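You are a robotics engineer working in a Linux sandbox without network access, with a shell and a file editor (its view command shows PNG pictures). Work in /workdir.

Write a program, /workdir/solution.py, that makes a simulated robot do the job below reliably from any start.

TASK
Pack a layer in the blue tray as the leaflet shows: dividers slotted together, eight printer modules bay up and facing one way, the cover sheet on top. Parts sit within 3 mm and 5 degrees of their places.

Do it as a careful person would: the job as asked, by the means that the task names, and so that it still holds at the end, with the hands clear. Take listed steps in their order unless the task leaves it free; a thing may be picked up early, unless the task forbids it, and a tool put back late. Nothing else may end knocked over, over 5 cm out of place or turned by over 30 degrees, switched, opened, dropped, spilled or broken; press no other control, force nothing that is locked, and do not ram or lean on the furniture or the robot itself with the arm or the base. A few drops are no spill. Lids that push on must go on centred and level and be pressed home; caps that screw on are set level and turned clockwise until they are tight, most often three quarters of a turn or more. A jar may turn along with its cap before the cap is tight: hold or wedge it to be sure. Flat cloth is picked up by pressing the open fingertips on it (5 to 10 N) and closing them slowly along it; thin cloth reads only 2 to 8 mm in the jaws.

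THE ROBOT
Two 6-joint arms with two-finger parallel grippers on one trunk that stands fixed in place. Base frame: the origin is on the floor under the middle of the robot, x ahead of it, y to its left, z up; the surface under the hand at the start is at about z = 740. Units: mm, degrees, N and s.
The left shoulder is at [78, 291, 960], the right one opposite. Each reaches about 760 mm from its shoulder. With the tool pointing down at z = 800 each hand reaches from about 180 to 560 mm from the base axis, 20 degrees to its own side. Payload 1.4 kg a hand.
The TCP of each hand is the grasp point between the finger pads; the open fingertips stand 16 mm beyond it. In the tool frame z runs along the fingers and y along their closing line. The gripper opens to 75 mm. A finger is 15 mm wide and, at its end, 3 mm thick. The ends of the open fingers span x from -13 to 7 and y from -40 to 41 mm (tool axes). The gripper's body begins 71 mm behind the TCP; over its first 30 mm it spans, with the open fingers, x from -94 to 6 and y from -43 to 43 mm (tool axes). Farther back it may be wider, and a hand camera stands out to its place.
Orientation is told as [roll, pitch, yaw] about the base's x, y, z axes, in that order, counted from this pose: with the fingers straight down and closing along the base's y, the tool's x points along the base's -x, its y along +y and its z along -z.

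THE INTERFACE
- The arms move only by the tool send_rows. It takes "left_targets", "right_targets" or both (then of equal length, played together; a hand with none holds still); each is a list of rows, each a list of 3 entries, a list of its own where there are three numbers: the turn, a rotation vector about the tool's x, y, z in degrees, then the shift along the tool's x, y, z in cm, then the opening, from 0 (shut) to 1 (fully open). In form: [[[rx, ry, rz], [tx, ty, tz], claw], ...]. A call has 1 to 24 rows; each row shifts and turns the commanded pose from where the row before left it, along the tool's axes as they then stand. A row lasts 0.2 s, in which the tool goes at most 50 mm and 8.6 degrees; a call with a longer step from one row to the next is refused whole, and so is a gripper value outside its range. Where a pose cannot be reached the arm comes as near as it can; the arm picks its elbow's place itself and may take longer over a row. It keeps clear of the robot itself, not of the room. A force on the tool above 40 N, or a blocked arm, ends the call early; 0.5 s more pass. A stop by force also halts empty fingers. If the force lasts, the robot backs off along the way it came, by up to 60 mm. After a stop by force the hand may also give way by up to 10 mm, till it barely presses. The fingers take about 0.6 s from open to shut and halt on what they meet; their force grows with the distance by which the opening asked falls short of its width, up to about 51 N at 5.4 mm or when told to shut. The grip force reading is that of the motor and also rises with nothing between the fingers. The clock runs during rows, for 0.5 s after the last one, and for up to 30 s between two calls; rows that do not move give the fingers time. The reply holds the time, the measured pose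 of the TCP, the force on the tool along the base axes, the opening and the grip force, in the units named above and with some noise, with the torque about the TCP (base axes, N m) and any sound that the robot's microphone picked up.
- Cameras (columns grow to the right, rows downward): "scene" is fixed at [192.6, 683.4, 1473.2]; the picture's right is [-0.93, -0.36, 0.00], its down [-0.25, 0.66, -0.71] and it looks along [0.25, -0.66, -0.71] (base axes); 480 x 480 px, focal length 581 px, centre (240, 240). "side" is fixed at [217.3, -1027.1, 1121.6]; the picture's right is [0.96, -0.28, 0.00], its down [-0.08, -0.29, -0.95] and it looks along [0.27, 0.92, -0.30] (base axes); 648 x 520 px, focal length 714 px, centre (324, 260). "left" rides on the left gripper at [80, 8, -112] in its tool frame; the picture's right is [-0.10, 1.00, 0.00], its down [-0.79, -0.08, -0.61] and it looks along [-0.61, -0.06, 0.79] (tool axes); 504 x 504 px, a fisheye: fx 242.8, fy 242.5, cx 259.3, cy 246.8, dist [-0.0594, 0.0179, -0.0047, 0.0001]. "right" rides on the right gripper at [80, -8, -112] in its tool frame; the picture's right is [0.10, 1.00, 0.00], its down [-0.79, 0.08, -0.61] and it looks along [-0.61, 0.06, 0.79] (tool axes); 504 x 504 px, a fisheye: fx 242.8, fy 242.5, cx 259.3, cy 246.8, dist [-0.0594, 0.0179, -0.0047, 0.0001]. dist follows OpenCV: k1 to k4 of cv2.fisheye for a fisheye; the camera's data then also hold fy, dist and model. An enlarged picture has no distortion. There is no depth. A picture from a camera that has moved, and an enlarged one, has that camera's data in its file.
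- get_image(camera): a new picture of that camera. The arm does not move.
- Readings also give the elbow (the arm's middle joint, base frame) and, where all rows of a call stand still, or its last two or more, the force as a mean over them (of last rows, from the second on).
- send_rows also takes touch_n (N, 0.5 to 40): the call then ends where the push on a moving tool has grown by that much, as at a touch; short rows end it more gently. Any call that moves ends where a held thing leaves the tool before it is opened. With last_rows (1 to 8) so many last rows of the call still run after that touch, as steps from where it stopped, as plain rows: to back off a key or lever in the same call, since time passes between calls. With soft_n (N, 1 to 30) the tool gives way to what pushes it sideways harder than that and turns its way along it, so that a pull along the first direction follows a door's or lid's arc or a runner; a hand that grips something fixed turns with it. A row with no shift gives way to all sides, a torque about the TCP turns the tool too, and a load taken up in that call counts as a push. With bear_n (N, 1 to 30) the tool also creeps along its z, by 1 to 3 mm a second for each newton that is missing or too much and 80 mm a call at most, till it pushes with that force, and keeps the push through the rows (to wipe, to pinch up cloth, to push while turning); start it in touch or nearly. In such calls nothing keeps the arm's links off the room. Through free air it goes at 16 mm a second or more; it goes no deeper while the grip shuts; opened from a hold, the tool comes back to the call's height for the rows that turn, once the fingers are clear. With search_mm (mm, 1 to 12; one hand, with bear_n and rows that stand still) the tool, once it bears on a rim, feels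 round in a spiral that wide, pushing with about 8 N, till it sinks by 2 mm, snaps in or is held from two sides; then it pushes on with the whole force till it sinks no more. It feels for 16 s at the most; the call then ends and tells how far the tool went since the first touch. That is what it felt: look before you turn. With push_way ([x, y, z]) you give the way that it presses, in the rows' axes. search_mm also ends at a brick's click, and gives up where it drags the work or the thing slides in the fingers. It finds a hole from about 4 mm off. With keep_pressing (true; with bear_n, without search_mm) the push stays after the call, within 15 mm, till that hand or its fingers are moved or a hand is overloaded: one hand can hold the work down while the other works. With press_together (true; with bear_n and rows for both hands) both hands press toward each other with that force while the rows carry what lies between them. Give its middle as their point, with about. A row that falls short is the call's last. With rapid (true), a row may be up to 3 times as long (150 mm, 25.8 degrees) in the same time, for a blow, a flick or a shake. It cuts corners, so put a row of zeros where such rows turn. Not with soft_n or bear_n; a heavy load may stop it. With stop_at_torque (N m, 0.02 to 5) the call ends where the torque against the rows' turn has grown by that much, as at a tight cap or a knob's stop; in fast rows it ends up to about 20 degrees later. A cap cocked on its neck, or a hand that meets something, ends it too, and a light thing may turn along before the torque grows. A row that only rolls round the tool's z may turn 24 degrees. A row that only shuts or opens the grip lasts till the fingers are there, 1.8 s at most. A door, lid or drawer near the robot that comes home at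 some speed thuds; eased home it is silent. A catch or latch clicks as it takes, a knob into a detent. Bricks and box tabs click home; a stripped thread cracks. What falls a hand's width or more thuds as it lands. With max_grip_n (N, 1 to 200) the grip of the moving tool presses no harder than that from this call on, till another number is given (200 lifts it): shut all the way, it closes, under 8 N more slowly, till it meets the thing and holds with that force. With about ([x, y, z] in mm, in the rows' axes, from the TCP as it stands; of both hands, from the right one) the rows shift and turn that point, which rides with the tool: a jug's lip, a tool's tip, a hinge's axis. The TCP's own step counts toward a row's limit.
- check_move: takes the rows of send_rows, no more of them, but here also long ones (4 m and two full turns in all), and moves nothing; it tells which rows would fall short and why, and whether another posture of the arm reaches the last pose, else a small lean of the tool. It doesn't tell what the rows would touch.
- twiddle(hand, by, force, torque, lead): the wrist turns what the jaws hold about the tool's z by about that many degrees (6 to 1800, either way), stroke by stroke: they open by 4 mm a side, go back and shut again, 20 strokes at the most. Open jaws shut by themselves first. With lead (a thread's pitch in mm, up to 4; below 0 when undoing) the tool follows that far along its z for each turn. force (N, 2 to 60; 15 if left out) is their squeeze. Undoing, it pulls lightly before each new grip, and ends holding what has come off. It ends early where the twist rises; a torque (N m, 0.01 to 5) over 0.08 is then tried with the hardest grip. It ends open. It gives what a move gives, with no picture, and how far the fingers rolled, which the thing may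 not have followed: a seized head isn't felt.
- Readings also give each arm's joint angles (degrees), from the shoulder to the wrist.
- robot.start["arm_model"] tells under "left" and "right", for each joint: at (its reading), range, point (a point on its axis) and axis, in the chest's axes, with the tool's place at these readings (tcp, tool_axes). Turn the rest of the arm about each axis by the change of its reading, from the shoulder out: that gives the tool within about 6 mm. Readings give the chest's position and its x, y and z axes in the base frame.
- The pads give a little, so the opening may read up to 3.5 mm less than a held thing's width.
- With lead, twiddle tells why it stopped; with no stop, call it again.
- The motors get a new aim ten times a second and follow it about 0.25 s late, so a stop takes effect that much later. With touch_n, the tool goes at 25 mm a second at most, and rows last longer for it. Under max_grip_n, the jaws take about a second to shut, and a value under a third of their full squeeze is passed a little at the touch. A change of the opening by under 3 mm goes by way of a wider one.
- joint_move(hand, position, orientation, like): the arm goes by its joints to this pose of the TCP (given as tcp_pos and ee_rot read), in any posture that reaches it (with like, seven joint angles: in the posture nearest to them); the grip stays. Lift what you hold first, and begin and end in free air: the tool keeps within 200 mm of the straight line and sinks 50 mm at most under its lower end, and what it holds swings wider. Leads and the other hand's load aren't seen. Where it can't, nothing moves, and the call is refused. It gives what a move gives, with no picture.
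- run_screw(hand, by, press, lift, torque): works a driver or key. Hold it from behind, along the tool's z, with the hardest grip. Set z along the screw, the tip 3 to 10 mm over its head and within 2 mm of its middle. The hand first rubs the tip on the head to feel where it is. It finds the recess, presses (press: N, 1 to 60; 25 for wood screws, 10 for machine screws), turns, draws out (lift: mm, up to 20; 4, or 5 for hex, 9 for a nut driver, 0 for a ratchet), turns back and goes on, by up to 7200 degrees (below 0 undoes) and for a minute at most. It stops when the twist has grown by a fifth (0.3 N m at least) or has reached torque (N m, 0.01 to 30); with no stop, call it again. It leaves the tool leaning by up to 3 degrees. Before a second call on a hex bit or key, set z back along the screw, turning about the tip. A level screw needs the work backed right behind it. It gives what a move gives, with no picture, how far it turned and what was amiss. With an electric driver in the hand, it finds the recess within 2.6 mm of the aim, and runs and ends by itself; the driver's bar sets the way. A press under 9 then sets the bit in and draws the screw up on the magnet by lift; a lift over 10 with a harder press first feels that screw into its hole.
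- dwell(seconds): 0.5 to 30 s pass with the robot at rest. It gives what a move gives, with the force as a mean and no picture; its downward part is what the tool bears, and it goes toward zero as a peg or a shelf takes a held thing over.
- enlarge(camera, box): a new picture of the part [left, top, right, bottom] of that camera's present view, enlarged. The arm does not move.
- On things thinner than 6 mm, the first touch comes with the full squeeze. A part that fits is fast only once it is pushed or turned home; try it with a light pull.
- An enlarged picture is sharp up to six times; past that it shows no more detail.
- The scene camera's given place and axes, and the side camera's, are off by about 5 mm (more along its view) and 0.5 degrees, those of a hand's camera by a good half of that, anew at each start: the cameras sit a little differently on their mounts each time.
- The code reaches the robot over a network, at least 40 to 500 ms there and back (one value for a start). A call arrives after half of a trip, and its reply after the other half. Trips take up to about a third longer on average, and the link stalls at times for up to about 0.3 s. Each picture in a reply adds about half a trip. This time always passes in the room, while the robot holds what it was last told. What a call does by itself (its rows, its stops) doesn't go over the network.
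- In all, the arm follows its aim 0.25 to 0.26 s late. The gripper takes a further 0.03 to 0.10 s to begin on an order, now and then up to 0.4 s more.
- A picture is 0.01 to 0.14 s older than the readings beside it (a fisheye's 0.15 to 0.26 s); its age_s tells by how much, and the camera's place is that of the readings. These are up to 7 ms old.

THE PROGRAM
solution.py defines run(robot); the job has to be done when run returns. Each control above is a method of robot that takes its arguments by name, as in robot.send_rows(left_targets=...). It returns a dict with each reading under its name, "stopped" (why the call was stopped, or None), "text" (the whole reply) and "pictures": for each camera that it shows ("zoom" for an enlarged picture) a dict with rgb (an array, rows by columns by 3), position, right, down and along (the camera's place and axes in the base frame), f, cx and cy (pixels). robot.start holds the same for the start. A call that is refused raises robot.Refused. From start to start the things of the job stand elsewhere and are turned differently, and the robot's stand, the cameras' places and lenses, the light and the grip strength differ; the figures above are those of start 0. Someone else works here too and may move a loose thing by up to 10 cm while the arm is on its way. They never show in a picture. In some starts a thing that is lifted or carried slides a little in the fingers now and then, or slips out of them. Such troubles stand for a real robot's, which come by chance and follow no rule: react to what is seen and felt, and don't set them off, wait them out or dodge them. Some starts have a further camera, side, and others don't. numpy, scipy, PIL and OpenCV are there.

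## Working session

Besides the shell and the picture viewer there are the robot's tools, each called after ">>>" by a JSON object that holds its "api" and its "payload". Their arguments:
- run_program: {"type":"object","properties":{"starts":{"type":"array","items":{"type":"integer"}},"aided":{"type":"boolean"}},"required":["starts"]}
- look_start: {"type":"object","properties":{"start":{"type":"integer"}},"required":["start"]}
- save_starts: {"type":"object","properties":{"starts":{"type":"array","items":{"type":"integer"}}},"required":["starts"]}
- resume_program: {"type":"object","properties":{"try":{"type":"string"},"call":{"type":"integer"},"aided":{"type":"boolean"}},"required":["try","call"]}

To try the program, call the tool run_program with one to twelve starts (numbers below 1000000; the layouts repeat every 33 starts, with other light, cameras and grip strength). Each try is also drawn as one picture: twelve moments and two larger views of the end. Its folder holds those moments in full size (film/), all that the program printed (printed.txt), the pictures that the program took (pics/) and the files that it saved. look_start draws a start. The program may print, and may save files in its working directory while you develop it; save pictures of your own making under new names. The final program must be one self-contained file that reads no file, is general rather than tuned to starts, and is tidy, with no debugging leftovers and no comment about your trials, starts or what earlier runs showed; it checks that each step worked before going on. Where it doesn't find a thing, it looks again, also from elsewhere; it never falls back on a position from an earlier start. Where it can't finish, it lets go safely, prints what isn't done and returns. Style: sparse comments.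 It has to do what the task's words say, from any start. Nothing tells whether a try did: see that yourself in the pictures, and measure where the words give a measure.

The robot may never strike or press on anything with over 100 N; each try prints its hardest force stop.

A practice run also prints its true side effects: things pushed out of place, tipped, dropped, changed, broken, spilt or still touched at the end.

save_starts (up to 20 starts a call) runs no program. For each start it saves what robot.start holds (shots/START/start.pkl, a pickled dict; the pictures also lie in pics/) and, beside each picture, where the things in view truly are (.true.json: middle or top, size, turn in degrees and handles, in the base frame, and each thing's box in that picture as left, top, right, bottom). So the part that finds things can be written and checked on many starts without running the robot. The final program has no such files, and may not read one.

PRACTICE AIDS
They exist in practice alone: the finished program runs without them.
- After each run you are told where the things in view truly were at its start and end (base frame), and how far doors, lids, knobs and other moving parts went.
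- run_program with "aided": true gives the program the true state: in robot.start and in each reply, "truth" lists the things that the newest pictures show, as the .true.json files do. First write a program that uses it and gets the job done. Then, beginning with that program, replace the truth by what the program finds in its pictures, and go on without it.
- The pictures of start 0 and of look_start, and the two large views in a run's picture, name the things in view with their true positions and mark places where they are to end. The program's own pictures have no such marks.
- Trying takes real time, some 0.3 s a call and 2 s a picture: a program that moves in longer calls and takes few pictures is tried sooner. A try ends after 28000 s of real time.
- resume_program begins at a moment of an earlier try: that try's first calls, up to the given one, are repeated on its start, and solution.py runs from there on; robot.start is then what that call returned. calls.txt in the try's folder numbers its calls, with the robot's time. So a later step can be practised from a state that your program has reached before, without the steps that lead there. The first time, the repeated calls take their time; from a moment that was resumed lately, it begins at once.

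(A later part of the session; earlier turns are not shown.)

```bash
cd /workdir; cat dev/lk.py; sed -n '/STEP module 4/,$p' runs/033_start265/log.txt | sed -n 14,60p | cut -c1-170; python dev/lk.py 33_265:316:320.0:320.-1:324.0:326.0:345.0 cols=3 h=500
```

```text
"""python dev/lk.py run call... : looks made at these calls"""
import sys;sys.path.insert(0,'/workdir/dev')
from dbg import *
import re
def at(run,call,k=-1):
    L=[int(m.group(1)) for l in open(rundir(run)+'/log.txt') for m in [re.match(r'\[%d \d+\] look (\d+)'%call,l)] if m];return L[k]
if __name__=='__main__':
    o={k:eval(v) for k,v in(x.split('=') for x in sys.argv[1:] if '=' in x)};ims=[]
    for a in sys.argv[1:]:
        if '=' in a: continue
        run,*calls=a.split(':')
        for c in calls:
            c=c.split('.');n=at(run,int(c[0]),int(c[1]) if len(c)>1 else 0);d=load(run,n)
            for i,v in enumerate(d['views']):
                if o.get('view',i)!=i and len(d['views'])>1: continue
                im=draw(v,[] if o.get('bare') else d['drawn'],2,o.get('crop'),only=d['measured']);cv2.putText(im,'%s %s %d %s'%(run,c[0],n,d['tag']),(8,34),0,1.1,(0,255,255),2);ims.append(im)
    mont('m.png',ims,o.get('cols',3),o.get('h',640))
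[320 469] look 167 held 
      MODULE [0.28 0.72 0.67]/121 moved [ 0.06 -6.36 -2.29  1.21  1.94  1.74] sd [0.27 0.45 0.4  0.56 0.73 0.61]
[320 469] look 168 slid 
      MODULE [0.28 0.73 0.68]/122 moved [ 0.08 -6.33  0.2   2.99  2.53  2.13] sd [0.26 0.47 0.45 0.66 0.71 0.52]
[320 469] look 169 slid 
      MODULE [0.27 0.69 0.6 ]/126 moved [ 0.03 -5.36  0.21 14.48  0.72  1.43] sd [0.32 0.6  0.5  0.63 0.75 0.7 ]
[320 469] look 170 slid 
      MODULE [0.31 0.15 0.22]/110 moved [ 0.31  3.29  2.67  4.9  -0.53 -0.85] sd [0.29 0.62 0.57 1.41 1.22 0.8 ]
[320 469] look 171 slid 
      MODULE [0.26 0.68 0.62]/124 moved [ 0.21 -4.01  0.4  -0.58  0.88  0.93] sd [0.34 0.62 0.53 0.72 0.82 0.74]
[320 469] look 172 slid 
      MODULE [0.2  0.18 0.23]/121 moved [-0.15 -2.04 -3.46 -2.18  4.06 -0.43] sd [0.38 0.94 0.46 1.23 0.74 1.02]
[320 469] look 173 slid 
      MODULE [0.29 0.72 0.62]/124 moved [ 0.13  0.29  2.45 -1.04  0.51  0.79] sd [0.31 0.54 0.45 0.59 0.76 0.68]
[320 469] look 174 slid 
      MODULE [0.24 0.48 0.29]/111 moved [ 0.01  2.06  5.32  2.91 -1.31  0.71] sd [0.3  0.58 0.48 1.04 0.96 0.82]
[320 469] look 175 slid 
      MODULE [0.45 0.65 0.7 ]/124 moved [ 2.22 -5.88 -3.08  3.58  2.05  0.01] sd [0.19 0.5  0.45 0.71 0.59 0.5 ]
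[320 469]    held [-33.46  -9.71   9.32] [0. 0. 0. 0. 0. 0.] [0.28 0.72 0.67]
[324 476] look 176 watch 
      MODULE [0.08 0.04 0.01]/117 moved [0. 0. 0. 0. 0. 0.] sd [1. 1. 1. 2. 2. 2.] 
      TRAY [0.8  0.98 0.97]/867 moved [ 0.06 -0.2  -0.   -0.   -0.    0.05] sd [1.35 1.51 0.   0.   0.   0.29] 
      PALM [0. 0. 0.]/0 moved [-0.23  0.01 -0.83 -0.12 -0.09  0.03] sd [1.29 1.34 0.52 0.12 0.08 0.27]
[324 476]    watch [ 0.79  4.23 13.21  0.94 -0.12  0.01] in hand [0. 0. 0. 0. 0. 0.] [0.08 0.04 0.01] [0.8  0.98 0.97]
[326 479] look 177 held 
      MODULE [0.21 0.41 0.58]/113 moved [ 0.07  0.03  1.39 11.58  1.81 -0.35] sd [0.37 1.01 0.88 0.79 0.86 0.88]
[326 479] look 178 slid 
      MODULE [0.21 0.4  0.58]/112 moved [ 0.09  2.35  2.81 13.71  2.14  0.03] sd [0.35 1.37 1.41 2.69 0.88 0.91]
[326 479] look 179 slid 
      MODULE [0.53 0.88 0.97]/125 moved [ 0.29  0.09 -8.18 -6.38 -0.97  0.12] sd [0.33 0.94 0.38 0.46 0.28 0.65]
[326 479] look 180 slid 
      MODULE [0.22 0.41 0.58]/113 moved [ 0.08 -2.01 -2.34  0.11  2.38 -0.46] sd [0.39 1.29 1.43 2.07 0.93 0.86]
[326 479] look 181 slid 
      MODULE [0.19 0.7  0.61]/114 moved [ 0.09 -7.65  7.82 15.94  2.14  2.19] sd [0.32 0.97 1.43 2.54 1.36 0.79]
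[326 479] look 182 slid 
      MODULE [0.17 0.4  0.57]/114 moved [ 0.05 -1.16 -0.91  9.77  1.99 -0.27] sd [0.35 1.57 1.32 1.   0.85 0.97]
[326 479] look 183 slid 
      MODULE [0.22 0.43 0.21]/112 moved [ 0.17 -0.57  5.69 10.25 -1.61  0.1 ] sd [0.24 1.05 1.4  2.09 2.17 1.26]
[326 479] look 184 slid 
      MODULE [0.13 0.41 0.41]/113 moved [  0.01   2.5   -0.37 -11.34   1.57  -0.93] sd [0.46 1.35 0.71 1.11 0.65 0.99]
[326 479] look 185 slid 
      MODULE [0.43 0.53 0.67]/125 moved [ 1.48 -8.65  5.79 13.04 -0.59 -4.55] sd [0.35 1.38 1.55 1.87 0.82 0.83]
[326 479]    held [-33.46  -9.71   9.32] [0. 0. 0. 0. 0. 0.] [0.21 0.41 0.58]
[328 479] look 186 watch 
      MODULE [0.24 0.25 0.35]/252 moved [ 0.97  0.71  1.44  3.14 -1.94 -0.55] sd [0.23 0.78 0.57 1.45 0.81 0.92] 
      TRAY [0.78 0.98 0.96]/948 moved [-0.1   0.17 -0.    0.    0.   -0.03] sd [1.35 1.51 0.   0.   0.   0.29] 
      PALM [0. 0. 0.]/0 moved [-0.01 -0.03 -0.26  0.18  0.05 -0.04] sd [1.3  1.34 0.51 0.12 0.09 0.27]
```

View /workdir/m.png

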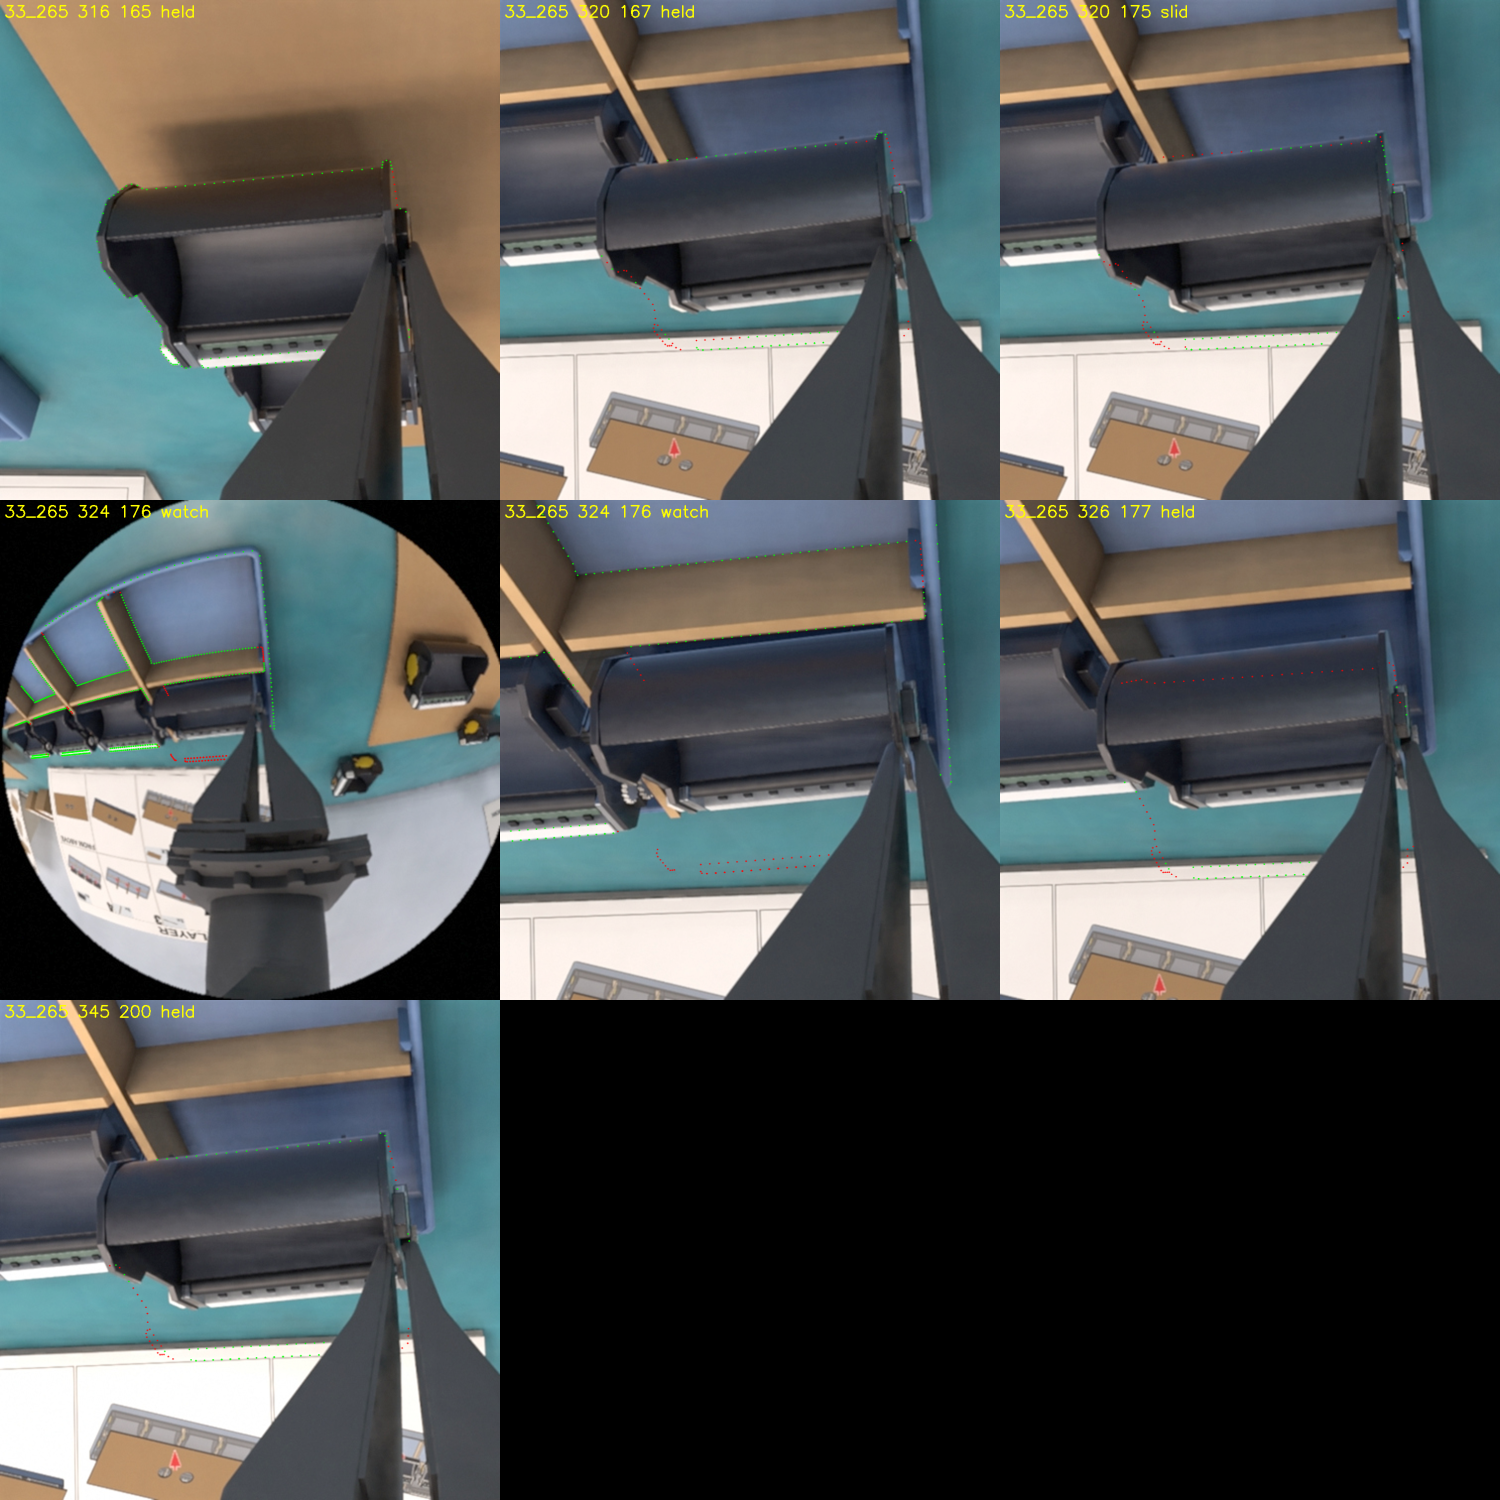

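```bash
cd /workdir; cat dev/vis.py; cat dev/shapes.py; cat dev/dbg.py
```

```text
from kin import *  # dev
from log import *  # dev

NONE, BLUE, DARK, TAN, WHITE, MIXED, LIT = range(7)
MAT = np.array([61.0, 120.0, 133.0])


class View:
    """A picture with its lens model and the body that stands for its camera."""

    def __init__(self, pic, camera, mat=None):
        self.pic = pic  # dev
        self.camera = camera
        self.rgb = np.asarray(pic["rgb"], np.float32)
        self.f = np.array([pic["f"], pic.get("fy", pic["f"])], float)
        self.c = np.array([pic["cx"], pic["cy"]], float) - 0.5
        self.k = np.asarray(pic["dist"], float) if "dist" in pic else None
        self.size = np.array(self.rgb.shape[1::-1])
        self.soft = cv2.GaussianBlur(self.rgb, (0, 0), 0.7)
        pixels = self.soft[::4, ::4].reshape(-1, 3)
        r, g, b = pixels.T
        on_mat = (g > 1.6 * r) & (g > 50) & (b < 1.3 * g)
        self.mat = np.median(pixels[on_mat], 0) if mat is None and on_mat.sum() > 150 else mat
        if self.mat is None:
            self.mat = MAT

    def _bend(self, t):
        return t * (1 + t ** 2 * (self.k[0] + t ** 2 * (self.k[1] + t ** 2 * (self.k[2] + t ** 2 * self.k[3]))))

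    def project(self, X):
        if self.k is None:
            return self.c + self.f * X[..., :2] / np.maximum(X[..., 2:], 1e-3)
        r = np.maximum(np.hypot(X[..., 0], X[..., 1]), 1e-9)
        t = np.minimum(np.arctan2(r, X[..., 2]), 1.6)
        return self.c + self.f * X[..., :2] * (self._bend(t) / r)[..., None]

    def pixels(self, points):
        return self.project(apply(inv(self.camera.world), points))

    def rays(self, uv):
        p = (np.asarray(uv, float) - self.c) / self.f
        r = np.maximum(np.hypot(p[..., 0], p[..., 1]), 1e-9)
        t = np.arctan(r)
        if self.k is not None:
            t = r.copy()
            for _ in range(6):
                t = np.minimum(t + r - self._bend(t), 1.6)
        return np.concatenate([p * (np.sin(t) / r)[..., None], np.cos(t)[..., None]], -1)

    def inside(self, uv, pad=2.0):
        ok = np.all((uv > pad) & (uv < self.size - 1 - pad), -1)
        if self.k is not None:
            ok &= np.hypot(uv[..., 0] - self.c[0], uv[..., 1] - self.c[1]) < 250 - pad
        return ok

    def sample(self, uv, image=None):
        image = self.soft if image is None else image
        m = uv.astype(np.float32)
        return cv2.remap(image, m[..., 0], m[..., 1], cv2.INTER_LINEAR, borderMode=cv2.BORDER_REPLICATE)


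class Shape:
    """A union of convex parts, with points along their edges; masks tell which of these show in light and in shade."""

    def __init__(self, parts, spacing):
        hulls, points = [], []
        for vertices, material in parts:
            hull = ConvexHull(vertices)
            hulls.append(np.unique(hull.equations.round(5) + 0.0, axis=0))
            for i, (tri, near) in enumerate(zip(hull.simplices, hull.neighbors)):
                for k in range(3):
                    n1, n2 = hull.equations[i, :3], hull.equations[near[k], :3]
                    a, b = hull.points[np.delete(tri, k)]
                    length = np.linalg.norm(b - a)
                    if near[k] < i or n1 @ n2 > 0.99999 or length < 0.45 * spacing:
                        continue
                    count = max(5 if material == WHITE else 1, round(length / spacing))
                    for s in (np.arange(count) + 0.5) / count:
                        points.append(np.r_[a + s * (b - a), (b - a) / length, n1, n2, material])
        self.planes = np.tile([0, 0, 0, -1.0], (len(hulls), max(map(len, hulls)), 1))
        for i, h in enumerate(hulls):
            self.planes[i, :len(h)] = h
        self.materials = np.array([m for _, m in parts])
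        self.parts = [v for v, _ in parts]
        self.bounds = box(*zip(np.vstack(self.parts).min(0), np.vstack(self.parts).max(0)))
        self.radius = np.linalg.norm(self.bounds[-1] - self.bounds[0]) / 2
        self.middles = np.array([(v.min(0) + v.max(0)) / 2 for v, _ in parts])
        self.radii = np.array([np.linalg.norm(v - m, axis=1).max() for (v, _), m in zip(parts, self.middles)])
        e = np.array(points)
        e = e[self.distance(e[:, :3]) > -0.05]
        self.point, self.tangent, self.n1, self.n2, self.material = e[:, :3], e[:, 3:6], e[:, 6:9], e[:, 9:12], e[:, 12]
        self.in_light = self.in_shade = np.ones(len(e), bool)
        self.rim = ~self.in_light

    def distance(self, X):
        """A lower bound of the distance to the shape; negative inside."""
        return (np.einsum("pfk,nk->npf", self.planes[..., :3], X) + self.planes[..., 3]).max(2).min(1)

    def cast(self, origin, dirs):
        """Range and material of the first hit along each unit ray."""
        depth, material = np.full(len(dirs), np.inf), np.zeros(len(dirs), int)
        to = self.middles - origin
        ray, part = np.nonzero((to ** 2).sum(1) - (dirs @ to.T) ** 2 < self.radii ** 2)
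        if len(ray):
            slope = np.einsum("nfk,nk->nf", self.planes[part, :, :3], dirs[ray]) + 1e-12
            t = -(self.planes[..., :3] @ origin + self.planes[..., 3])[part] / slope
            enter = np.where(slope < 0, t, 0).max(1)
            hit = np.nonzero(enter < np.where(slope > 0, t, np.inf).min(1))[0]
            hit = hit[np.argsort(-enter[hit])]
            depth[ray[hit]], material[ray[hit]] = enter[hit], self.materials[part[hit]]
        return depth, material


class Body:
    """A shape at a pose, in the base frame or on the body that carries it."""

    def __init__(self, shape, pose, on=None):
        self.shape, self.pose, self.on = shape, pose.copy(), on
        self.seen, self.shares, self.shaded = 0, np.zeros(3), False
        self.cov = np.eye(6) * 1e6

    @property
    def world(self):
        return self.pose if self.on is None else self.on.world @ self.pose

    @property
    def corners(self):
        return apply(self.world, self.shape.bounds)

    @property
    def spread(self):
        return np.sqrt(np.diag(self.cov))

    @property
    def score(self):
        """The share of its edges that matched, in the worse of its two level directions."""
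        return float(self.shares[:2].min())

    def lineage(self):
        return [self] + ([] if self.on is None else self.on.lineage())

    def put_on(self, carrier):
        self.pose = self.world if carrier is None else inv(carrier.world) @ self.world
        self.on = carrier


def cast_all(placed, dirs):
    depth, material = np.full(len(dirs), np.inf), np.zeros(len(dirs), int)
    for shape, T in placed:
        middle = apply(T, shape.bounds.mean(0))
        i = np.nonzero(middle @ middle - np.maximum(dirs @ middle, 0) ** 2 < shape.radius ** 2)[0]
        if len(i):
            d, m = shape.cast(-T[:3, :3].T @ T[:3, 3], dirs[i] @ T[:3, :3])
            nearer = d < depth[i]
            depth[i[nearer]], material[i[nearer]] = d[nearer], m[nearer]
    return depth, material


def outline(view, body, placed, limit=450):
    """Edge points of a body that show between two materials, or as a lit rim."""
    shape, T = body.shape, inv(view.camera.world) @ body.world
    look = shape.point - inv(T)[:3, 3]
    faces = -np.array([(look * n).sum(1) for n in (shape.n1, shape.n2)]) / np.linalg.norm(look, axis=1)
    (f1, f2), rim = faces > 0, shape.rim & (faces.min(0) > 0.12)
    X = apply(T, shape.point)
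    uv = view.project(X)
    shows = ((f1 ^ f2) | (f1 & (shape.material == WHITE)) | rim) & (shape.in_shade if body.shaded else shape.in_light)
    i = np.nonzero(shows & view.inside(uv, 5) & (X[:, 2] > 5))[0]
    X, uv, rim = X[i], uv[i], rim[i]
    along = view.project(X + 0.1 * shape.tangent[i] @ T[:3, :3].T) - uv
    speed = np.linalg.norm(along, axis=1) + 1e-9
    normal = along[:, ::-1] * [1, -1] / speed[:, None]
    reach = np.linalg.norm(X, axis=1)
    steps = np.array([-2.2, -0.5, 0.0, 0.5, 2.2])
    depth, material = cast_all(placed, view.rays(uv[:, None] + steps[:, None] * normal[:, None]).reshape(-1, 3))
    depth, material = depth.reshape(-1, 5), material.reshape(-1, 5)
    a, b = material[:, 1], material[:, 3]
    ok = ((a != b) ^ rim) & (a == material[:, 0]) & (b == material[:, 4]) & (np.maximum(a, b) != MIXED)
    ok &= (depth[:, 2] > reach - 1.0) & (speed > 0.02 * view.f[0] / reach)
    ok &= (a == shape.material[i]) | (b == shape.material[i])
    keep = np.nonzero(ok)[0]
    if len(keep) > limit:
        keep = keep[np.linspace(0, len(keep) - 1, limit).astype(int)]
    upward = ((view.project(X + T[:3, 2]) - uv) * normal).sum(1) > 0
    normal = normal * np.where(np.where(rim, upward, b > a), 1, -1)[:, None]
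    return shape.point[i[keep]], uv[keep], normal[keep], np.where(rim, LIT, np.maximum(a, b))[keep], reach[keep]


def match_edges(view, uv, normal, kind, radius):
    """Offset along each normal of the best edge into the leading material, whether there is one, and its weight."""
    step = 0.5 if radius.max() < 8 else 1.0
    inward = round(2 / step)
    half = int(min(radius.max(), 60) / step) + 1
    offsets = np.arange(-half - 1, half + inward + 1) * step
    at = uv[:, None] + offsets[None, :, None] * normal[:, None]
    side = (normal[:, ::-1] * [1, -1])[:, None]
    rgb = sum(view.sample(at + s * side) for s in (-1.5, 0, 1.5)) * (MAT / view.mat / 3) + 1
    r, g, b, low, high = rgb[..., 0], rgb[..., 1], rgb[..., 2], rgb.min(2), rgb.max(2)
    which = [kind[:, None] == k for k in (WHITE, TAN, DARK, LIT)]
    level = np.select(which, [low, r - b, 0.9 * low - 1.6 * high, g], 2.5 * (b - 1.11 * g))
    belongs = np.select(which[:3], [ramp(low / high, 0.6, 0.75), ramp(r / b, 0.85, 1.1), ramp(low - high, -60, -35)],
                        ramp(b / g, 1.15, 1.22))
    rise = np.gradient(level, step, axis=1) * view.inside(at, 1)
    size = 2 * half + 1
    left, mid, right = rise[:, :size], rise[:, 1:size + 1], rise[:, 2:size + 2]
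    offsets = offsets[1:size + 1]
    far = np.abs(offsets) / radius[:, None]
    merit = np.minimum(mid, 30) * belongs[:, 1 + inward:]
    merit = np.where((mid >= left) & (mid > right) & (merit > 3) & (far <= 1), merit * (1 - 0.6 * far), 0)
    n, j = np.arange(len(uv)), merit.argmax(1)
    curve = np.minimum(left[n, j] - 2 * mid[n, j] + right[n, j], -1e-6)
    shift = offsets[j] + step * np.clip(0.5 * (left[n, j] - right[n, j]) / curve, -1, 1)
    return shift, merit[n, j] > 0, np.clip(mid[n, j] / 12, 0, 1)


def pixel_jacobian(view, T, points, normal):
    """Pixels of a body's points, and their change along the normals per twist of the body."""
    X = apply(T, points)
    uv = view.project(X)
    grad = np.stack([((view.project(X + 0.01 * e) - uv) * normal).sum(1) * 100 for e in np.eye(3)], 1) @ T[:3, :3]
    return uv, np.c_[grad, np.radians(np.cross(points, grad))]


def fit(views, bodies, measured, free, radii):
    """Moves the free bodies (body: sigma) till the edges of the measured ones match; search radii in mm."""
    slot = {b: slice(6 * i, 6 * i + 6) for i, b in enumerate(free)}
    start = {b: b.pose.copy() for b in free}
    prior = np.concatenate([1 / np.maximum(sigma, 1e-4) ** 2 for sigma in free.values()])
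    for radius in radii:
        found = []
        for view in views:
            to_camera = inv(view.camera.world)
            placed = [(b.shape, to_camera @ b.world) for b in bodies]
            for b in measured:
                points, uv, normal, kind, reach = outline(view, b, placed)
                if len(points):
                    span = np.maximum(radius * view.f[0] / reach, 2.0)
                    shift, ok, weight = match_edges(view, uv, normal, kind, span)
                    found.append((b, view, points, uv + shift[:, None] * normal, normal, weight * ok, span, reach))
        for step in range(3):
            H = np.diag(prior)
            g = -prior * np.concatenate([untwist(inv(start[b]) @ b.pose) for b in free])
            tally = {b: np.zeros((2, 3)) for b in measured}
            for b, view, points, edge, normal, weight, span, reach in found:
                uv, own = pixel_jacobian(view, inv(view.camera.world) @ b.world, points, normal)
                J = np.zeros((len(points), len(prior)))
                for sign, line in ((1, b.lineage()), (-1, view.camera.lineage())):
                    for carrier in line:
                        if carrier in free:
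                            J[:, slot[carrier]] += sign * own @ adjoint(inv(b.world) @ carrier.world)
                e = ((edge - uv) * normal).sum(1)
                w = weight / (np.maximum(0.45, span / (3 + 2 * step)) ** 2 + e ** 2) / 6
                H += (J.T * w) @ J
                g += J.T @ (w * e)
                owner = b.on if b.on in measured and b not in free else b
                across = (own[:, :3] @ (inv(b.world) @ owner.world)[:3, :3]) ** 2
                across /= across.sum(1, keepdims=True)
                close = (weight > 0) & (np.abs(e) < np.maximum(1.0, 0.6 * view.f[0] / reach))
                tally[owner] += [across[close].sum(0), across.sum(0)]
            delta = np.linalg.solve(H, g)
            for b in free:
                b.pose = b.pose @ twist(delta[slot[b]])
    cov = np.linalg.inv(H)
    for b in free:
        b.cov = cov[slot[b], slot[b]]
    for b, (matched, seen) in tally.items():
        b.seen, b.shares = round(seen.sum()), (matched + 1) / (seen + 2)
from vis import *  # dev

TABLE = 740.0


def prism(axis, span, polygon):
    return np.array([np.insert(np.array(p, float), axis, s) for p in polygon for s in span])


def circle(a, b, r, n=10):
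    return [(a + r * math.cos(t), b + r * math.sin(t)) for t in np.arange(n) * 2 * math.pi / n]


def tray_shape():
    """It is measured by its rim, and by its foot when the cover shades the rim."""
    section = np.array([(2.8, 0), (0.82, 0.82), (0, 2.8), (0, 20.8), (0.35, 21.65), (1.2, 22), (1.8, 22), (2.65, 21.65), (3, 20.8), (3, 0)])
    parts = [(box((-162.5, 162.5), (-68.5, 68.5), (0.5, 4)), BLUE)]
    for s in (-1, 1):
        parts.append((prism(0, (-164.5, 164.5), [(s * (71.5 - d), z) for d, z in section]), BLUE))
        parts.append((prism(1, (-70.5, 70.5), [(s * (165.5 - d), z) for d, z in section]), BLUE))
    shape = Shape(parts, 4.0)
    x, y, z = np.abs(shape.point.T)
    shape.in_light, shape.in_shade, shape.rim = z > 20, z < 4, (np.abs(z - 20.8) < 0.1) & ((x > 165.4) | (y > 71.4))
    return shape


def finger_shape(sign):
    levels = ((16, -7.1, 0, 2.9), (-10.5, -29.8, 0.8, 6.8), (-32, -50, 2.3, 14.1), (-60, -94, 1.5, 25), (-72, -94, 1.5, 25))
    rings = [box((back, 5.3), (sign * inner, sign * (inner + thick)), (z,)) for z, back, inner, thick in levels]
    return Shape([(np.vstack(rings[i:i + 2]), DARK if i < 2 else MIXED) for i in range(4)], 1.5)


def module_shape():
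    """x runs from the gears to the lever, y toward the print head, z out of the bay."""
    plate = ([(9, -16), (-14.7, -16), (-23.7, -11.3), (-29.7, -0.3), (-29.8, 10.6), (-10, 12.2), (11.5, 12.2), (11.5, -7.3)],
             [(11.5, -7.3), (26.3, -5.1), (26.5, 12.7), (23.1, 15.7), (9.1, 15.7), (6.3, 12.2)],
             [(-29.8, 10.6), (-24.8, 15.7), (-12.8, 15.7), (-10, 12.2)])
    bay = [(-28.9, 10.8), (-28.6, 0.6), (-26, -5.6), (-22.6, -10.1), (-18.3, -13), (-13.6, -14.7), (8.4, -14.9), (10.5, 10.5)]
    boxes = [((-32, 32), (8, 24.7), (-7, 10.5), DARK), ((-27.7, 27.7), (20.6, 24.5), (10, 14.6), DARK),
             ((-27.7, 27.7), (20.6, 25.5), (14.6, 14.8), WHITE), ((-27.7, 27.7), (24.5, 25.5), (10, 14.8), WHITE),
             ((32.8, 35.7), (13.3, 21.8), (9.3, 15), WHITE), ((-35.9, -31), (-2.2, 4.9), (-1.3, 9.6), DARK),
             ((-7.5, 3), (22, 27.5), (-2.5, 7), MIXED), ((-20.5, -14), (22, 30), (0, 7), MIXED), ((13, 24), (22, 27), (-0.5, 6), MIXED),
             ((-36, -32), (-12.5, -4.7), (-2.6, 7.9), MIXED), ((32, 36), (-16.2, 8.4), (-8.4, 5.4), MIXED),
             ((-35, 31), (12, 25), (-9.5, -6), MIXED)]
    for s in (-1, 1):
        boxes += [((31 * s, 35.9 * s), (-21.8, -12.1), (3, 10.5), DARK), ((31 * s, 35.8 * s), (14.2, 23.9), (-3.2, 7.6), DARK),
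                  ((28.8 * s, 30.9 * s), (11, 25.2), (11, 15), MIXED)]
    parts = [(prism(0, (31.1 * s, 32.8 * s), p), DARK) for p in plate for s in (-1, 1)] + [(prism(0, (-32, 32), bay), DARK)]
    parts += [(prism(0, (-37, -32), circle(*gear, 6)), MIXED) for gear in ((12.7, 9.9, 3.5), (19.9, 2.1, 4.8))]
    shape = Shape(parts + [(box(x, y, z), material) for x, y, z, material in boxes], 2.5)
    shape.in_shade = shape.material == WHITE
    return shape


def divider_shape(length, slots, up, gap=1.9, flare=1.6):
    """x along the strip, z up from its middle; the slots open upward or downward."""
    half = length / 2
    parts = [(box((-half, half), (-1.5, 1.5), (0, -11 * up)), TAN)]
    for a, b in zip([None] + slots, slots + [None]):
        left = [(-half, 0), (-half, 11)] if a is None else [(a + gap, 0), (a + gap, 8), (a + gap + flare, 11)]
        right = [(half, 0), (half, 11)] if b is None else [(b - gap, 0), (b - gap, 8), (b - gap - flare, 11)]
        parts.append((prism(1, (-1.5, 1.5), [(x, z * up) for x, z in left + right]), TAN))
    return Shape(parts, 2.0)


def cover_shape(hole=14.0, apart=24.0):
    """x along the sheet, the origin in its middle."""
    parts = [(box((-170, 170), (hole * s, 76 * s), (-1.5, 1.5)), TAN) for s in (-1, 1)]
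    parts += [(box(((apart + hole) * s, 170 * s), (-hole, hole), (-1.5, 1.5)), TAN) for s in (-1, 1)]
    parts.append((box((hole - apart, apart - hole), (-hole, hole), (-1.5, 1.5)), TAN))
    for x in (-apart, apart):
        rim = circle(x, 0, hole, 12)
        for a, b in zip(rim, rim[1:] + rim[:1]):
            corner = (x + math.copysign(hole, a[0] + b[0] - 2 * x), math.copysign(hole, a[1] + b[1]))
            parts.append((prism(2, (-1.5, 1.5), [a, b, corner]), TAN))
    return Shape(parts, 4.0)


TRAY, MODULE, COVER = tray_shape(), module_shape(), cover_shape()
LONG, SHORT = divider_shape(324, [-82, 0, 82], 1), divider_shape(136, [0], -1)
RACK = Shape([(box((-60, 60), (-56, 56), (0, 5)), DARK)]
             + [(box((34 * s, 60 * s), (-56, 56), (0, 13)), DARK) for s in (-1, 1)], 4.0)
STAND = Shape([(box((-140, 141), (-405, 405), (777, 851)), MIXED)], 500.0)
FINGERS = {s: finger_shape(s) for s in (-1, 1)}
PALM = Shape([(box((-96, 8), (-50, 50), (-170, -66)), MIXED), (box((-80, -8), (-36, 36), (-300, -170)), MIXED)], 50.0)
NAMES = {id(v): k for k, v in dict(TRAY=TRAY, MODULE=MODULE, COVER=COVER, LONG=LONG, SHORT=SHORT, RACK=RACK, FM=FINGERS[-1], FP=FINGERS[1], PALM=PALM, STAND=STAND).items()}  # dev
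import sys;sys.path.insert(0,'/workdir/dev');sys.path.insert(0,'/workdir')
import pickle,time,glob,json
from vis import *
from mont import mont
np.set_printoptions(precision=2,suppress=True,linewidth=170)
import shapes as _sh
SH={v:next(o for o in list(vars(_sh).values())+list(_sh.FINGERS.values()) if id(o)==k) for k,v in _sh.NAMES.items()}
def draw(view,bodies,scale=2,crop=None,gamma=0.8,only=None):
    im=cv2.resize((255*(view.rgb[...,::-1]/255)**gamma).astype(np.uint8),None,fx=scale,fy=scale,interpolation=cv2.INTER_CUBIC)
    placed=[(b.shape,inv(view.camera.world)@b.world) for b in bodies]
    for b,(s,T) in zip(bodies,placed):
        if only is not None and b not in only: continue
        p,uv,n,k,reach=outline(view,b,placed,2000)
        if not len(p): continue
        sh,ok,w=match_edges(view,uv,n,k,np.maximum(1.2*view.f[0]/reach,2))
        good=ok&(np.abs(sh)<np.maximum(1,.6*view.f[0]/reach))
        for u,g in zip(uv,good):
            cv2.circle(im,tuple(((u+.5)*scale*16-8).round().astype(int)),16,(0,255,0) if g else (0,0,255),-1,cv2.LINE_AA,4)
    if crop is not None:
        c=[int(max(0,x)*scale) for x in crop];im=im[c[1]:c[3],c[0]:c[2]]
    return im
def rundir(run):
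    if '_' in run and 'start' not in run: run='%03d_start%s'%(int(run.split('_')[0]),run.split('_')[1])
    return '/workdir/runs/'+run
def load(run,n,which='pose'):
    d=pickle.load(open(glob.glob(f'{rundir(run)}/looks/{n:03d}_*.pkl')[0],'rb'))
    B=[Body(SH.get(b['name']),b[which]) for b in d['bodies']]
    for b,r in zip(B,d['bodies']): b.on=None if r['on'] is None else B[r['on']];b.name=r['name'];b.shaded=r.get('shaded',False)
    d['all']=B;d['drawn']=[b for b,r in zip(B,d['bodies']) if r['drawn']];d['measured']=[b for b,r in zip(B,d['bodies']) if r['measured']]
    d['free']={b:r['sigma'] for b,r in zip(B,d['bodies']) if r['sigma'] is not None}
    d['views']=[View(dict(p,rgb=cv2.imdecode(p['rgb'],1)[...,::-1]),B[p['cam']],p['mat']) for p in d['pics']]
    return d
def refit(d,radii=None): fit(d['views'],d['drawn'],d['measured'],d['free'],radii or d['radii'])
def show(run,ns,cols=3,h=504,out='m.png',scale=2,crop=None,bare=False,which='pose',again=False,view=None,every=False):
    ims=[]
    for n in ns:
        d=load(run,n,'before' if again else which)
        if again: refit(d);print(n,[(b.name,b.shares) for b in d['measured']])
        for i,v in enumerate(d['views']):
            if view is not None and i!=view: continue
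            im=draw(v,[] if bare else d['drawn'],scale,crop,only=None if every else d['measured'])
            cv2.putText(im,'%d %s'%(n,d['tag']),(8,34),0,1.1,(0,255,255),2);ims.append(im)
    mont(out,ims,cols,h)
if __name__=='__main__':
    a=[x for x in sys.argv[2:] if x.isdigit()];o=dict(x.split('=') for x in sys.argv[2:] if '=' in x)
    show(sys.argv[1],[int(x) for x in a],**{k:eval(v) for k,v in o.items()})
```

```bash
cd /workdir; cat > dev/x21.py <<'E'
import sys,glob,re,numpy as np
for f in sorted(glob.glob('runs/03[23]_start*/log.txt')):
    for l in open(f):
        m=re.match(r'\[(\d+) \d+\]\s+held \[(.*?)\] \[(.*?)\] \[(.*?)\]',l)
        if m:
            tw=np.array(m[3].split(),float);sh=np.array(m[4].split(),float)
            if sh[:2].min()<0.62 or np.abs(tw).max()>7:
                if '265' in f and int(m[1])>330: continue
                print(f[5:17],m[1],np.array(m[2].split(),float),tw,sh)
E
python dev/x21.py | cut -c1-140 | head -120
```

```text
032_start231 491 [33.34 -7.62  4.29] [ -0.05   2.2    2.34 -11.5    0.21  -0.07] [0.96 0.94 0.99]
032_start234 802 [-33.19   1.25  11.05] [-0.09 -0.95 -0.52  0.91 -0.11  0.14] [0.78 0.48 0.68]
032_start237 729 [-33.16  -7.92  10.61] [-0.01  1.45  0.07  7.41 -0.45 -0.31] [0.71 0.74 0.74]
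032_start237 733 [-33.21  -6.5    9.1 ] [-0.1  -2.41  0.38 -7.55  0.57  0.5 ] [0.98 0.95 0.99]
032_start239 432 [ 0.84 18.91  7.76] [-0.62  0.49 -1.57  4.    0.19 -0.43] [0.61 0.92 0.8 ]
032_start241 273 [-33.46 -11.47   3.09] [ 0.12  1.53 -0.3   0.45  0.24  0.11] [0.6  0.91 0.94]
032_start241 633 [-33.33 -10.34  10.86] [-0.05  6.41 -1.08 -0.43  0.36  0.08] [0.52 0.71 0.59]
032_start250 580 [-33.26  -4.91   4.48] [-0.17 -0.1  -0.32  0.82  0.18  0.05] [0.61 0.96 0.98]
032_start261 638 [-33.3   -8.64   9.74] [0. 0. 0. 0. 0. 0.] [0.17 0.45 0.26]
032_start261 656 [-33.22 -10.92   7.59] [-0.09  1.8   0.85  0.01  0.19 -0.06] [0.51 0.92 0.85]
032_start261 687 [-33.17  -7.98  10.24] [-0.05  0.19  0.27 -0.49 -0.42 -0.04] [0.58 0.88 0.91]
033_start265 320 [-33.46  -9.71   9.32] [0. 0. 0. 0. 0. 0.] [0.28 0.72 0.67]
033_start265 326 [-33.46  -9.71   9.32] [0. 0. 0. 0. 0. 0.] [0.21 0.41 0.58]
033_start267 572 [-33.33  -5.79  11.51] [ 0.02 -0.24 -0.38  0.55 -0.    0.15] [0.58 0.89 0.87]
033_start267 628 [ 33.38 -11.42   8.71] [0. 0. 0. 0. 0. 0.] [0.41 0.16 0.2 ]
033_start267 634 [ 34.05 -10.61  10.15] [0. 0. 0. 0. 0. 0.] [0.35 0.42 0.24]
033_start267 642 [ 33.3  -13.86  17.34] [  0.12  -3.4   -9.92 -22.56   3.07  -2.56] [0.89 0.9  0.96]
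033_start267 735 [  3.51 -28.37   8.55] [ 1.59 -0.62 -2.31 -6.47  0.13  0.66] [0.6  0.86 0.92]
033_start268 295 [-33.21  -5.42   9.34] [-0.03 -0.1  -0.21 -0.07  0.2   0.08] [0.52 0.73 0.54]
033_start268 441 [  3.39 -27.88   7.44] [-0.27 -1.08 -3.63 -7.06  0.06  0.56] [0.89 0.98 0.98]
033_start268 484 [-15.44 -27.18   2.73] [  0.66  -1.79  -6.05 -11.23  -0.05  -0.47] [0.83 0.87 0.95]
033_start269 507 [33.27 -5.86  3.01] [ 0.04 -0.17 -0.36  3.09  0.14 -0.2 ] [0.77 0.45 0.52]
033_start275 419 [-33.18 -12.91  15.07] [ -0.1   -3.86  -9.83 -19.38  -0.29   0.38] [0.98 0.96 0.98]
033_start275 511 [-33.28 -11.52  10.98] [  0.19  -1.95  -4.85 -10.8   -0.43  -0.09] [0.97 0.97 0.98]
033_start278 383 [-33.43 -10.16   8.5 ] [-0.13 -0.49  0.16  0.49  0.18  0.25] [0.58 0.97 0.96]
033_start278 452 [  1.3  -28.38   5.53] [-1.63 -0.46 -6.07 -7.86  0.2   0.53] [0.9  0.83 0.96]
033_start280 441 [-33.22 -13.21  11.  ] [  0.28  -1.44  -5.68 -13.    -0.33  -0.78] [0.97 0.95 0.98]
033_start280 463 [-33.1   -1.34  12.49] [-0.21 -0.17 -0.68  1.59 -0.03  0.55] [0.55 0.9  0.96]
033_start281 312 [-33.16  -7.37  10.95] [-0.16 -0.17 -0.06  0.1   0.35 -0.03] [0.75 0.61 0.5 ]
033_start281 508 [-33.4   -4.27   5.68] [ 0.06 -1.35 -1.05  0.01  0.18  0.27] [0.58 0.92 0.95]
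```

```bash
cd /workdir; cat tr; cat lg; W=170 ./lg 33 271 'STEP the cover' 40;  W=170 ./lg 33 278 'STEP the cover' 40; ./tr 33 280 462 490
```

```text
#!/bin/bash
# tr run start call-from call-to
awk -v a=$3 -v b=$4 '/^\[[0-9]+ /{n=substr($1,2)+0} n>=a && n<=b' runs/0$1_start$2/log.txt | grep -v '^      [A-Z]' | grep -v '] look ' | grep -v '^left_\|^right_\|^chest\|^right joints\|^left joints' | sed 's/  */ /g; s/\[ /[/g; s/ \]/]/g' | cut -c1-${W:-210}
#!/bin/bash
# lg run start from-pattern [n]
grep -v '^      [A-Z]' runs/0$1_start$2/log.txt | grep -v '] look ' | grep -v nudge | sed -n "/$3/,\$p" | sed 's/  */ /g; s/\[ /[/g; s/ \]/]/g' | cut -c1-${W:-170} | head -${4:-60}
[649 981] STEP the cover
[657 1000] gripped 18.6 [0.24 -0.36 -0.17 -0.22 -0.05 0.08] [0.9 0.96 0.96] vs truth [-11.28 -6.6 -0.5] yaw -0.3 tilt 0
[661 1008] vantage left 510 38 138
[667 1016] cover [3.4 -1.44 42.8 0.76 -0.01 0.07] [0.88 0.94 0.91] [0.77 0.94 0.91] [-4. 1. 80.]/-180/0
[670 1021] cover [0.45 -0.98 8.83 -0.15 0.06 0.12] [0.86 0.96 0.89] [0.41 0.87 0.69] [-1. -0. 47.]/-180/0
[676 1029] cover [-1.23 0.13 1.03 0.21 0.44 -0.26] [0.91 0.96 0.94] [0.23 0.57 0.26] [1. -2. 41.]/179/1
[681 1035] cover [-0.3 0.14 0.49 0.35 0.08 -0.21] [0.85 0.97 0.94] [0.65 0.56 0.3] [0. -2. 41.]/179/0
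[687 1044] cover [-0.4 0.35 -3.41 0.09 -0.35 -0.09] [0.83 0.89 0.86] [0.19 0.23 0.04] [0. -2. 37.]/179/0
[687 1044] TROUBLE place_cover () the cover or the tray was lost from sight
[696 1060] gripped 18.6 [0.17 -0.31 -0.69 -0.03 0.06 0.02] [0.81 0.82 0.86] vs truth [-6.59 -1.66 -4.39] yaw -0.1 tilt 0
[700 1068] vantage left 510 38 138
[706 1075] cover [4.06 0.1 43.07 0.73 0.23 0.14] [0.9 0.94 0.92] [0.79 0.93 0.84] [-4. -0. 80.]/-180/1
[709 1081] cover [-2.32 -2.56 9.76 -0.05 -0.13 -0.34] [0.91 0.97 0.91] [0.64 0.95 0.88] [3. 2. 46.]/179/0
[715 1088] cover [1.86 1.11 2.69 0.27 -0.12 0.27] [0.92 0.96 0.94] [0.78 0.96 0.94] [-2. -2. 40.]/-180/0
[718 1092] cover [-1.37 -0.32 2.87 0.37 -0.15 -0.1] [0.94 0.96 0.95] [0.89 0.97 0.92] [1. 0. 40.]/179/0
[724 1101] cover [0.31 0.98 2.44 0.31 -0.21 -0.2] [0.91 0.96 0.94] [0.81 0.98 0.96] [-1. -2. 39.]/179/0
[730 1109] cover [0.25 1.43 0.82 0.09 -0.34 -0.15] [0.85 0.94 0.89] [0.64 0.97 0.94] [-1. -2. 37.]/179/0
[511 915] STEP the cover
[520 940] gripped 19.0 [0.44 -0.29 -0.41 -0.05 0.11 0.16] [0.87 0.95 0.96] vs truth [-15.28 -11.28 -0.5] yaw -1.7 tilt 0
[524 949] vantage left 460 38 128
[531 962] cover [0.16 2.84 41.36 -4.35 -10.46 1.09] [0.75 0.81 0.91] [0.47 0.45 0.38] [-1. 0. 83.]/-179/10
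[534 968] cover [-1.35 -1.32 8.52 0.1 0.21 -0.34] [0.6 0.65 0.75] [0.22 0.58 0.34] [1. 2. 51.]/-180/4
[540 977] cover [0.37 -0.02 2.05 0.93 -0.1 -0.09] [0.57 0.71 0.72] [0.11 0.65 0.41] [-1. 0. 44.]/-180/5
[546 986] cover [1.08 1.45 1.84 -1.7 -0.17 0.14] [0.36 0.74 0.52] [0.11 0.23 0.34] [-1. 0. 37.]/-180/0
[546 986] TROUBLE place_cover () the cover or the tray was lost from sight
[549 992] vantage right 300 62 -146.13
[560 1014] gripped 18.6 [0.51 -0.49 0.58 0.27 -0.12 -0.18] [0.63 0.92 0.75] vs truth [-4.31 -12.32 0.77] yaw -2.0 tilt 0
[564 1023] vantage left 460 38 128
[571 1035] cover [4.88 1.28 44.6 -0.51 1.16 0.01] [0.65 0.68 0.81] [0.72 0.64 0.56] [-4. 0. 83.]/-180/0
[574 1041] cover [-1.04 -1.42 10.27 0.08 0.22 -0.13] [0.6 0.81 0.76] [0.1 0.63 0.42] [4. 2. 49.]/-180/1
[579 1048] cover [0.44 0.28 2.2 0.47 0.27 0.13] [0.58 0.65 0.72] [0.2 0.64 0.46] [1. -1. 41.]/-179/2
[585 1058] cover [-0.69 1.4 1. -0.61 1. 0.17] [0.56 0.72 0.68] [0.11 0.69 0.54] [1. -1. 37.]/-179/0
[463 834] held [-33.1 -1.34 12.49] [-0.21 -0.17 -0.68 1.59 -0.03 0.55] [0.55 0.9 0.96]
[464 838] route arch (np.float64(1.0), 2, np.float64(0.0))
[468 844] held [-33.05 -0.79 12.1] [-0.09 -0.67 0.26 -0.61 0.2 0.02] [0.87 0.82 0.85]
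[472 853] watch [-1.47 0.25 3.71 0.18 0.01 0.28] in hand [-0.04 0.01 -0.01 0.12 -0.01 0.09] [0.65 0.7 0.96] [0.2 0.62 0.69]
[472 853] TROUBLE fill_cell (7,) the tray was lost from sight
[473 858] MOVE 7 left cell 0 [435.17 -142.69 808.07] -87.86 grip 3.1 0 [434.67 -145.47 760.]
[477 862] held [-33.13 -1.24 11.95] [0.1 0.48 0.11 -0.54 0.08 0.13] [0.83 0.74 0.88]
[479 872] nudge [-0.23 0.39 0. 0. 0.32 0.] did [-0.29 0.27 -0.04 0.06 0.51 0.03] miss [-0.31 -1.44 -1.06 0.01 0.28 0.04] -> [0.3 -1.01 -0.41 -0.18 -0.1 -0.05]
[480 873] nudge [0. 0. 0. 0. -0.37 -0.27] did [0.05 0.04 -0.09 0.2 -0.41 -0.22] miss [0.31 -1.01 -0.41 -0.18 -0.1 -0.05] -> [0.1 -0.13 -0.14 0.13 -0.18 0.22]
[483 876] watch [-0.74 -0.61 0.15 0.4 -0.05 -0.14] in hand [0.1 -0.09 -0.11 0.42 -0.16 -0.1] [0.67 0.71 0.99] [0.16 0.66 0.73]
[483 876] TROUBLE fill_cell (7,) the tray was lost from sight
[484 881] MOVE 7 left cell 0 [431.22 -144.6 811.11] -88.5 grip 3.1 0 [432.18 -146.12 760.]
[487 883] held [-33.08 -1.14 12.21] [-0.1 -0.25 -0.03 0.06 -0.01 -0.49] [0.71 0.86 0.93]
```

```bash
cd /workdir; python dev/lk.py 33_271:670:676:687:730 33_278:531:546 view=1 cols=3 h=660
```

```text
(no output)
```

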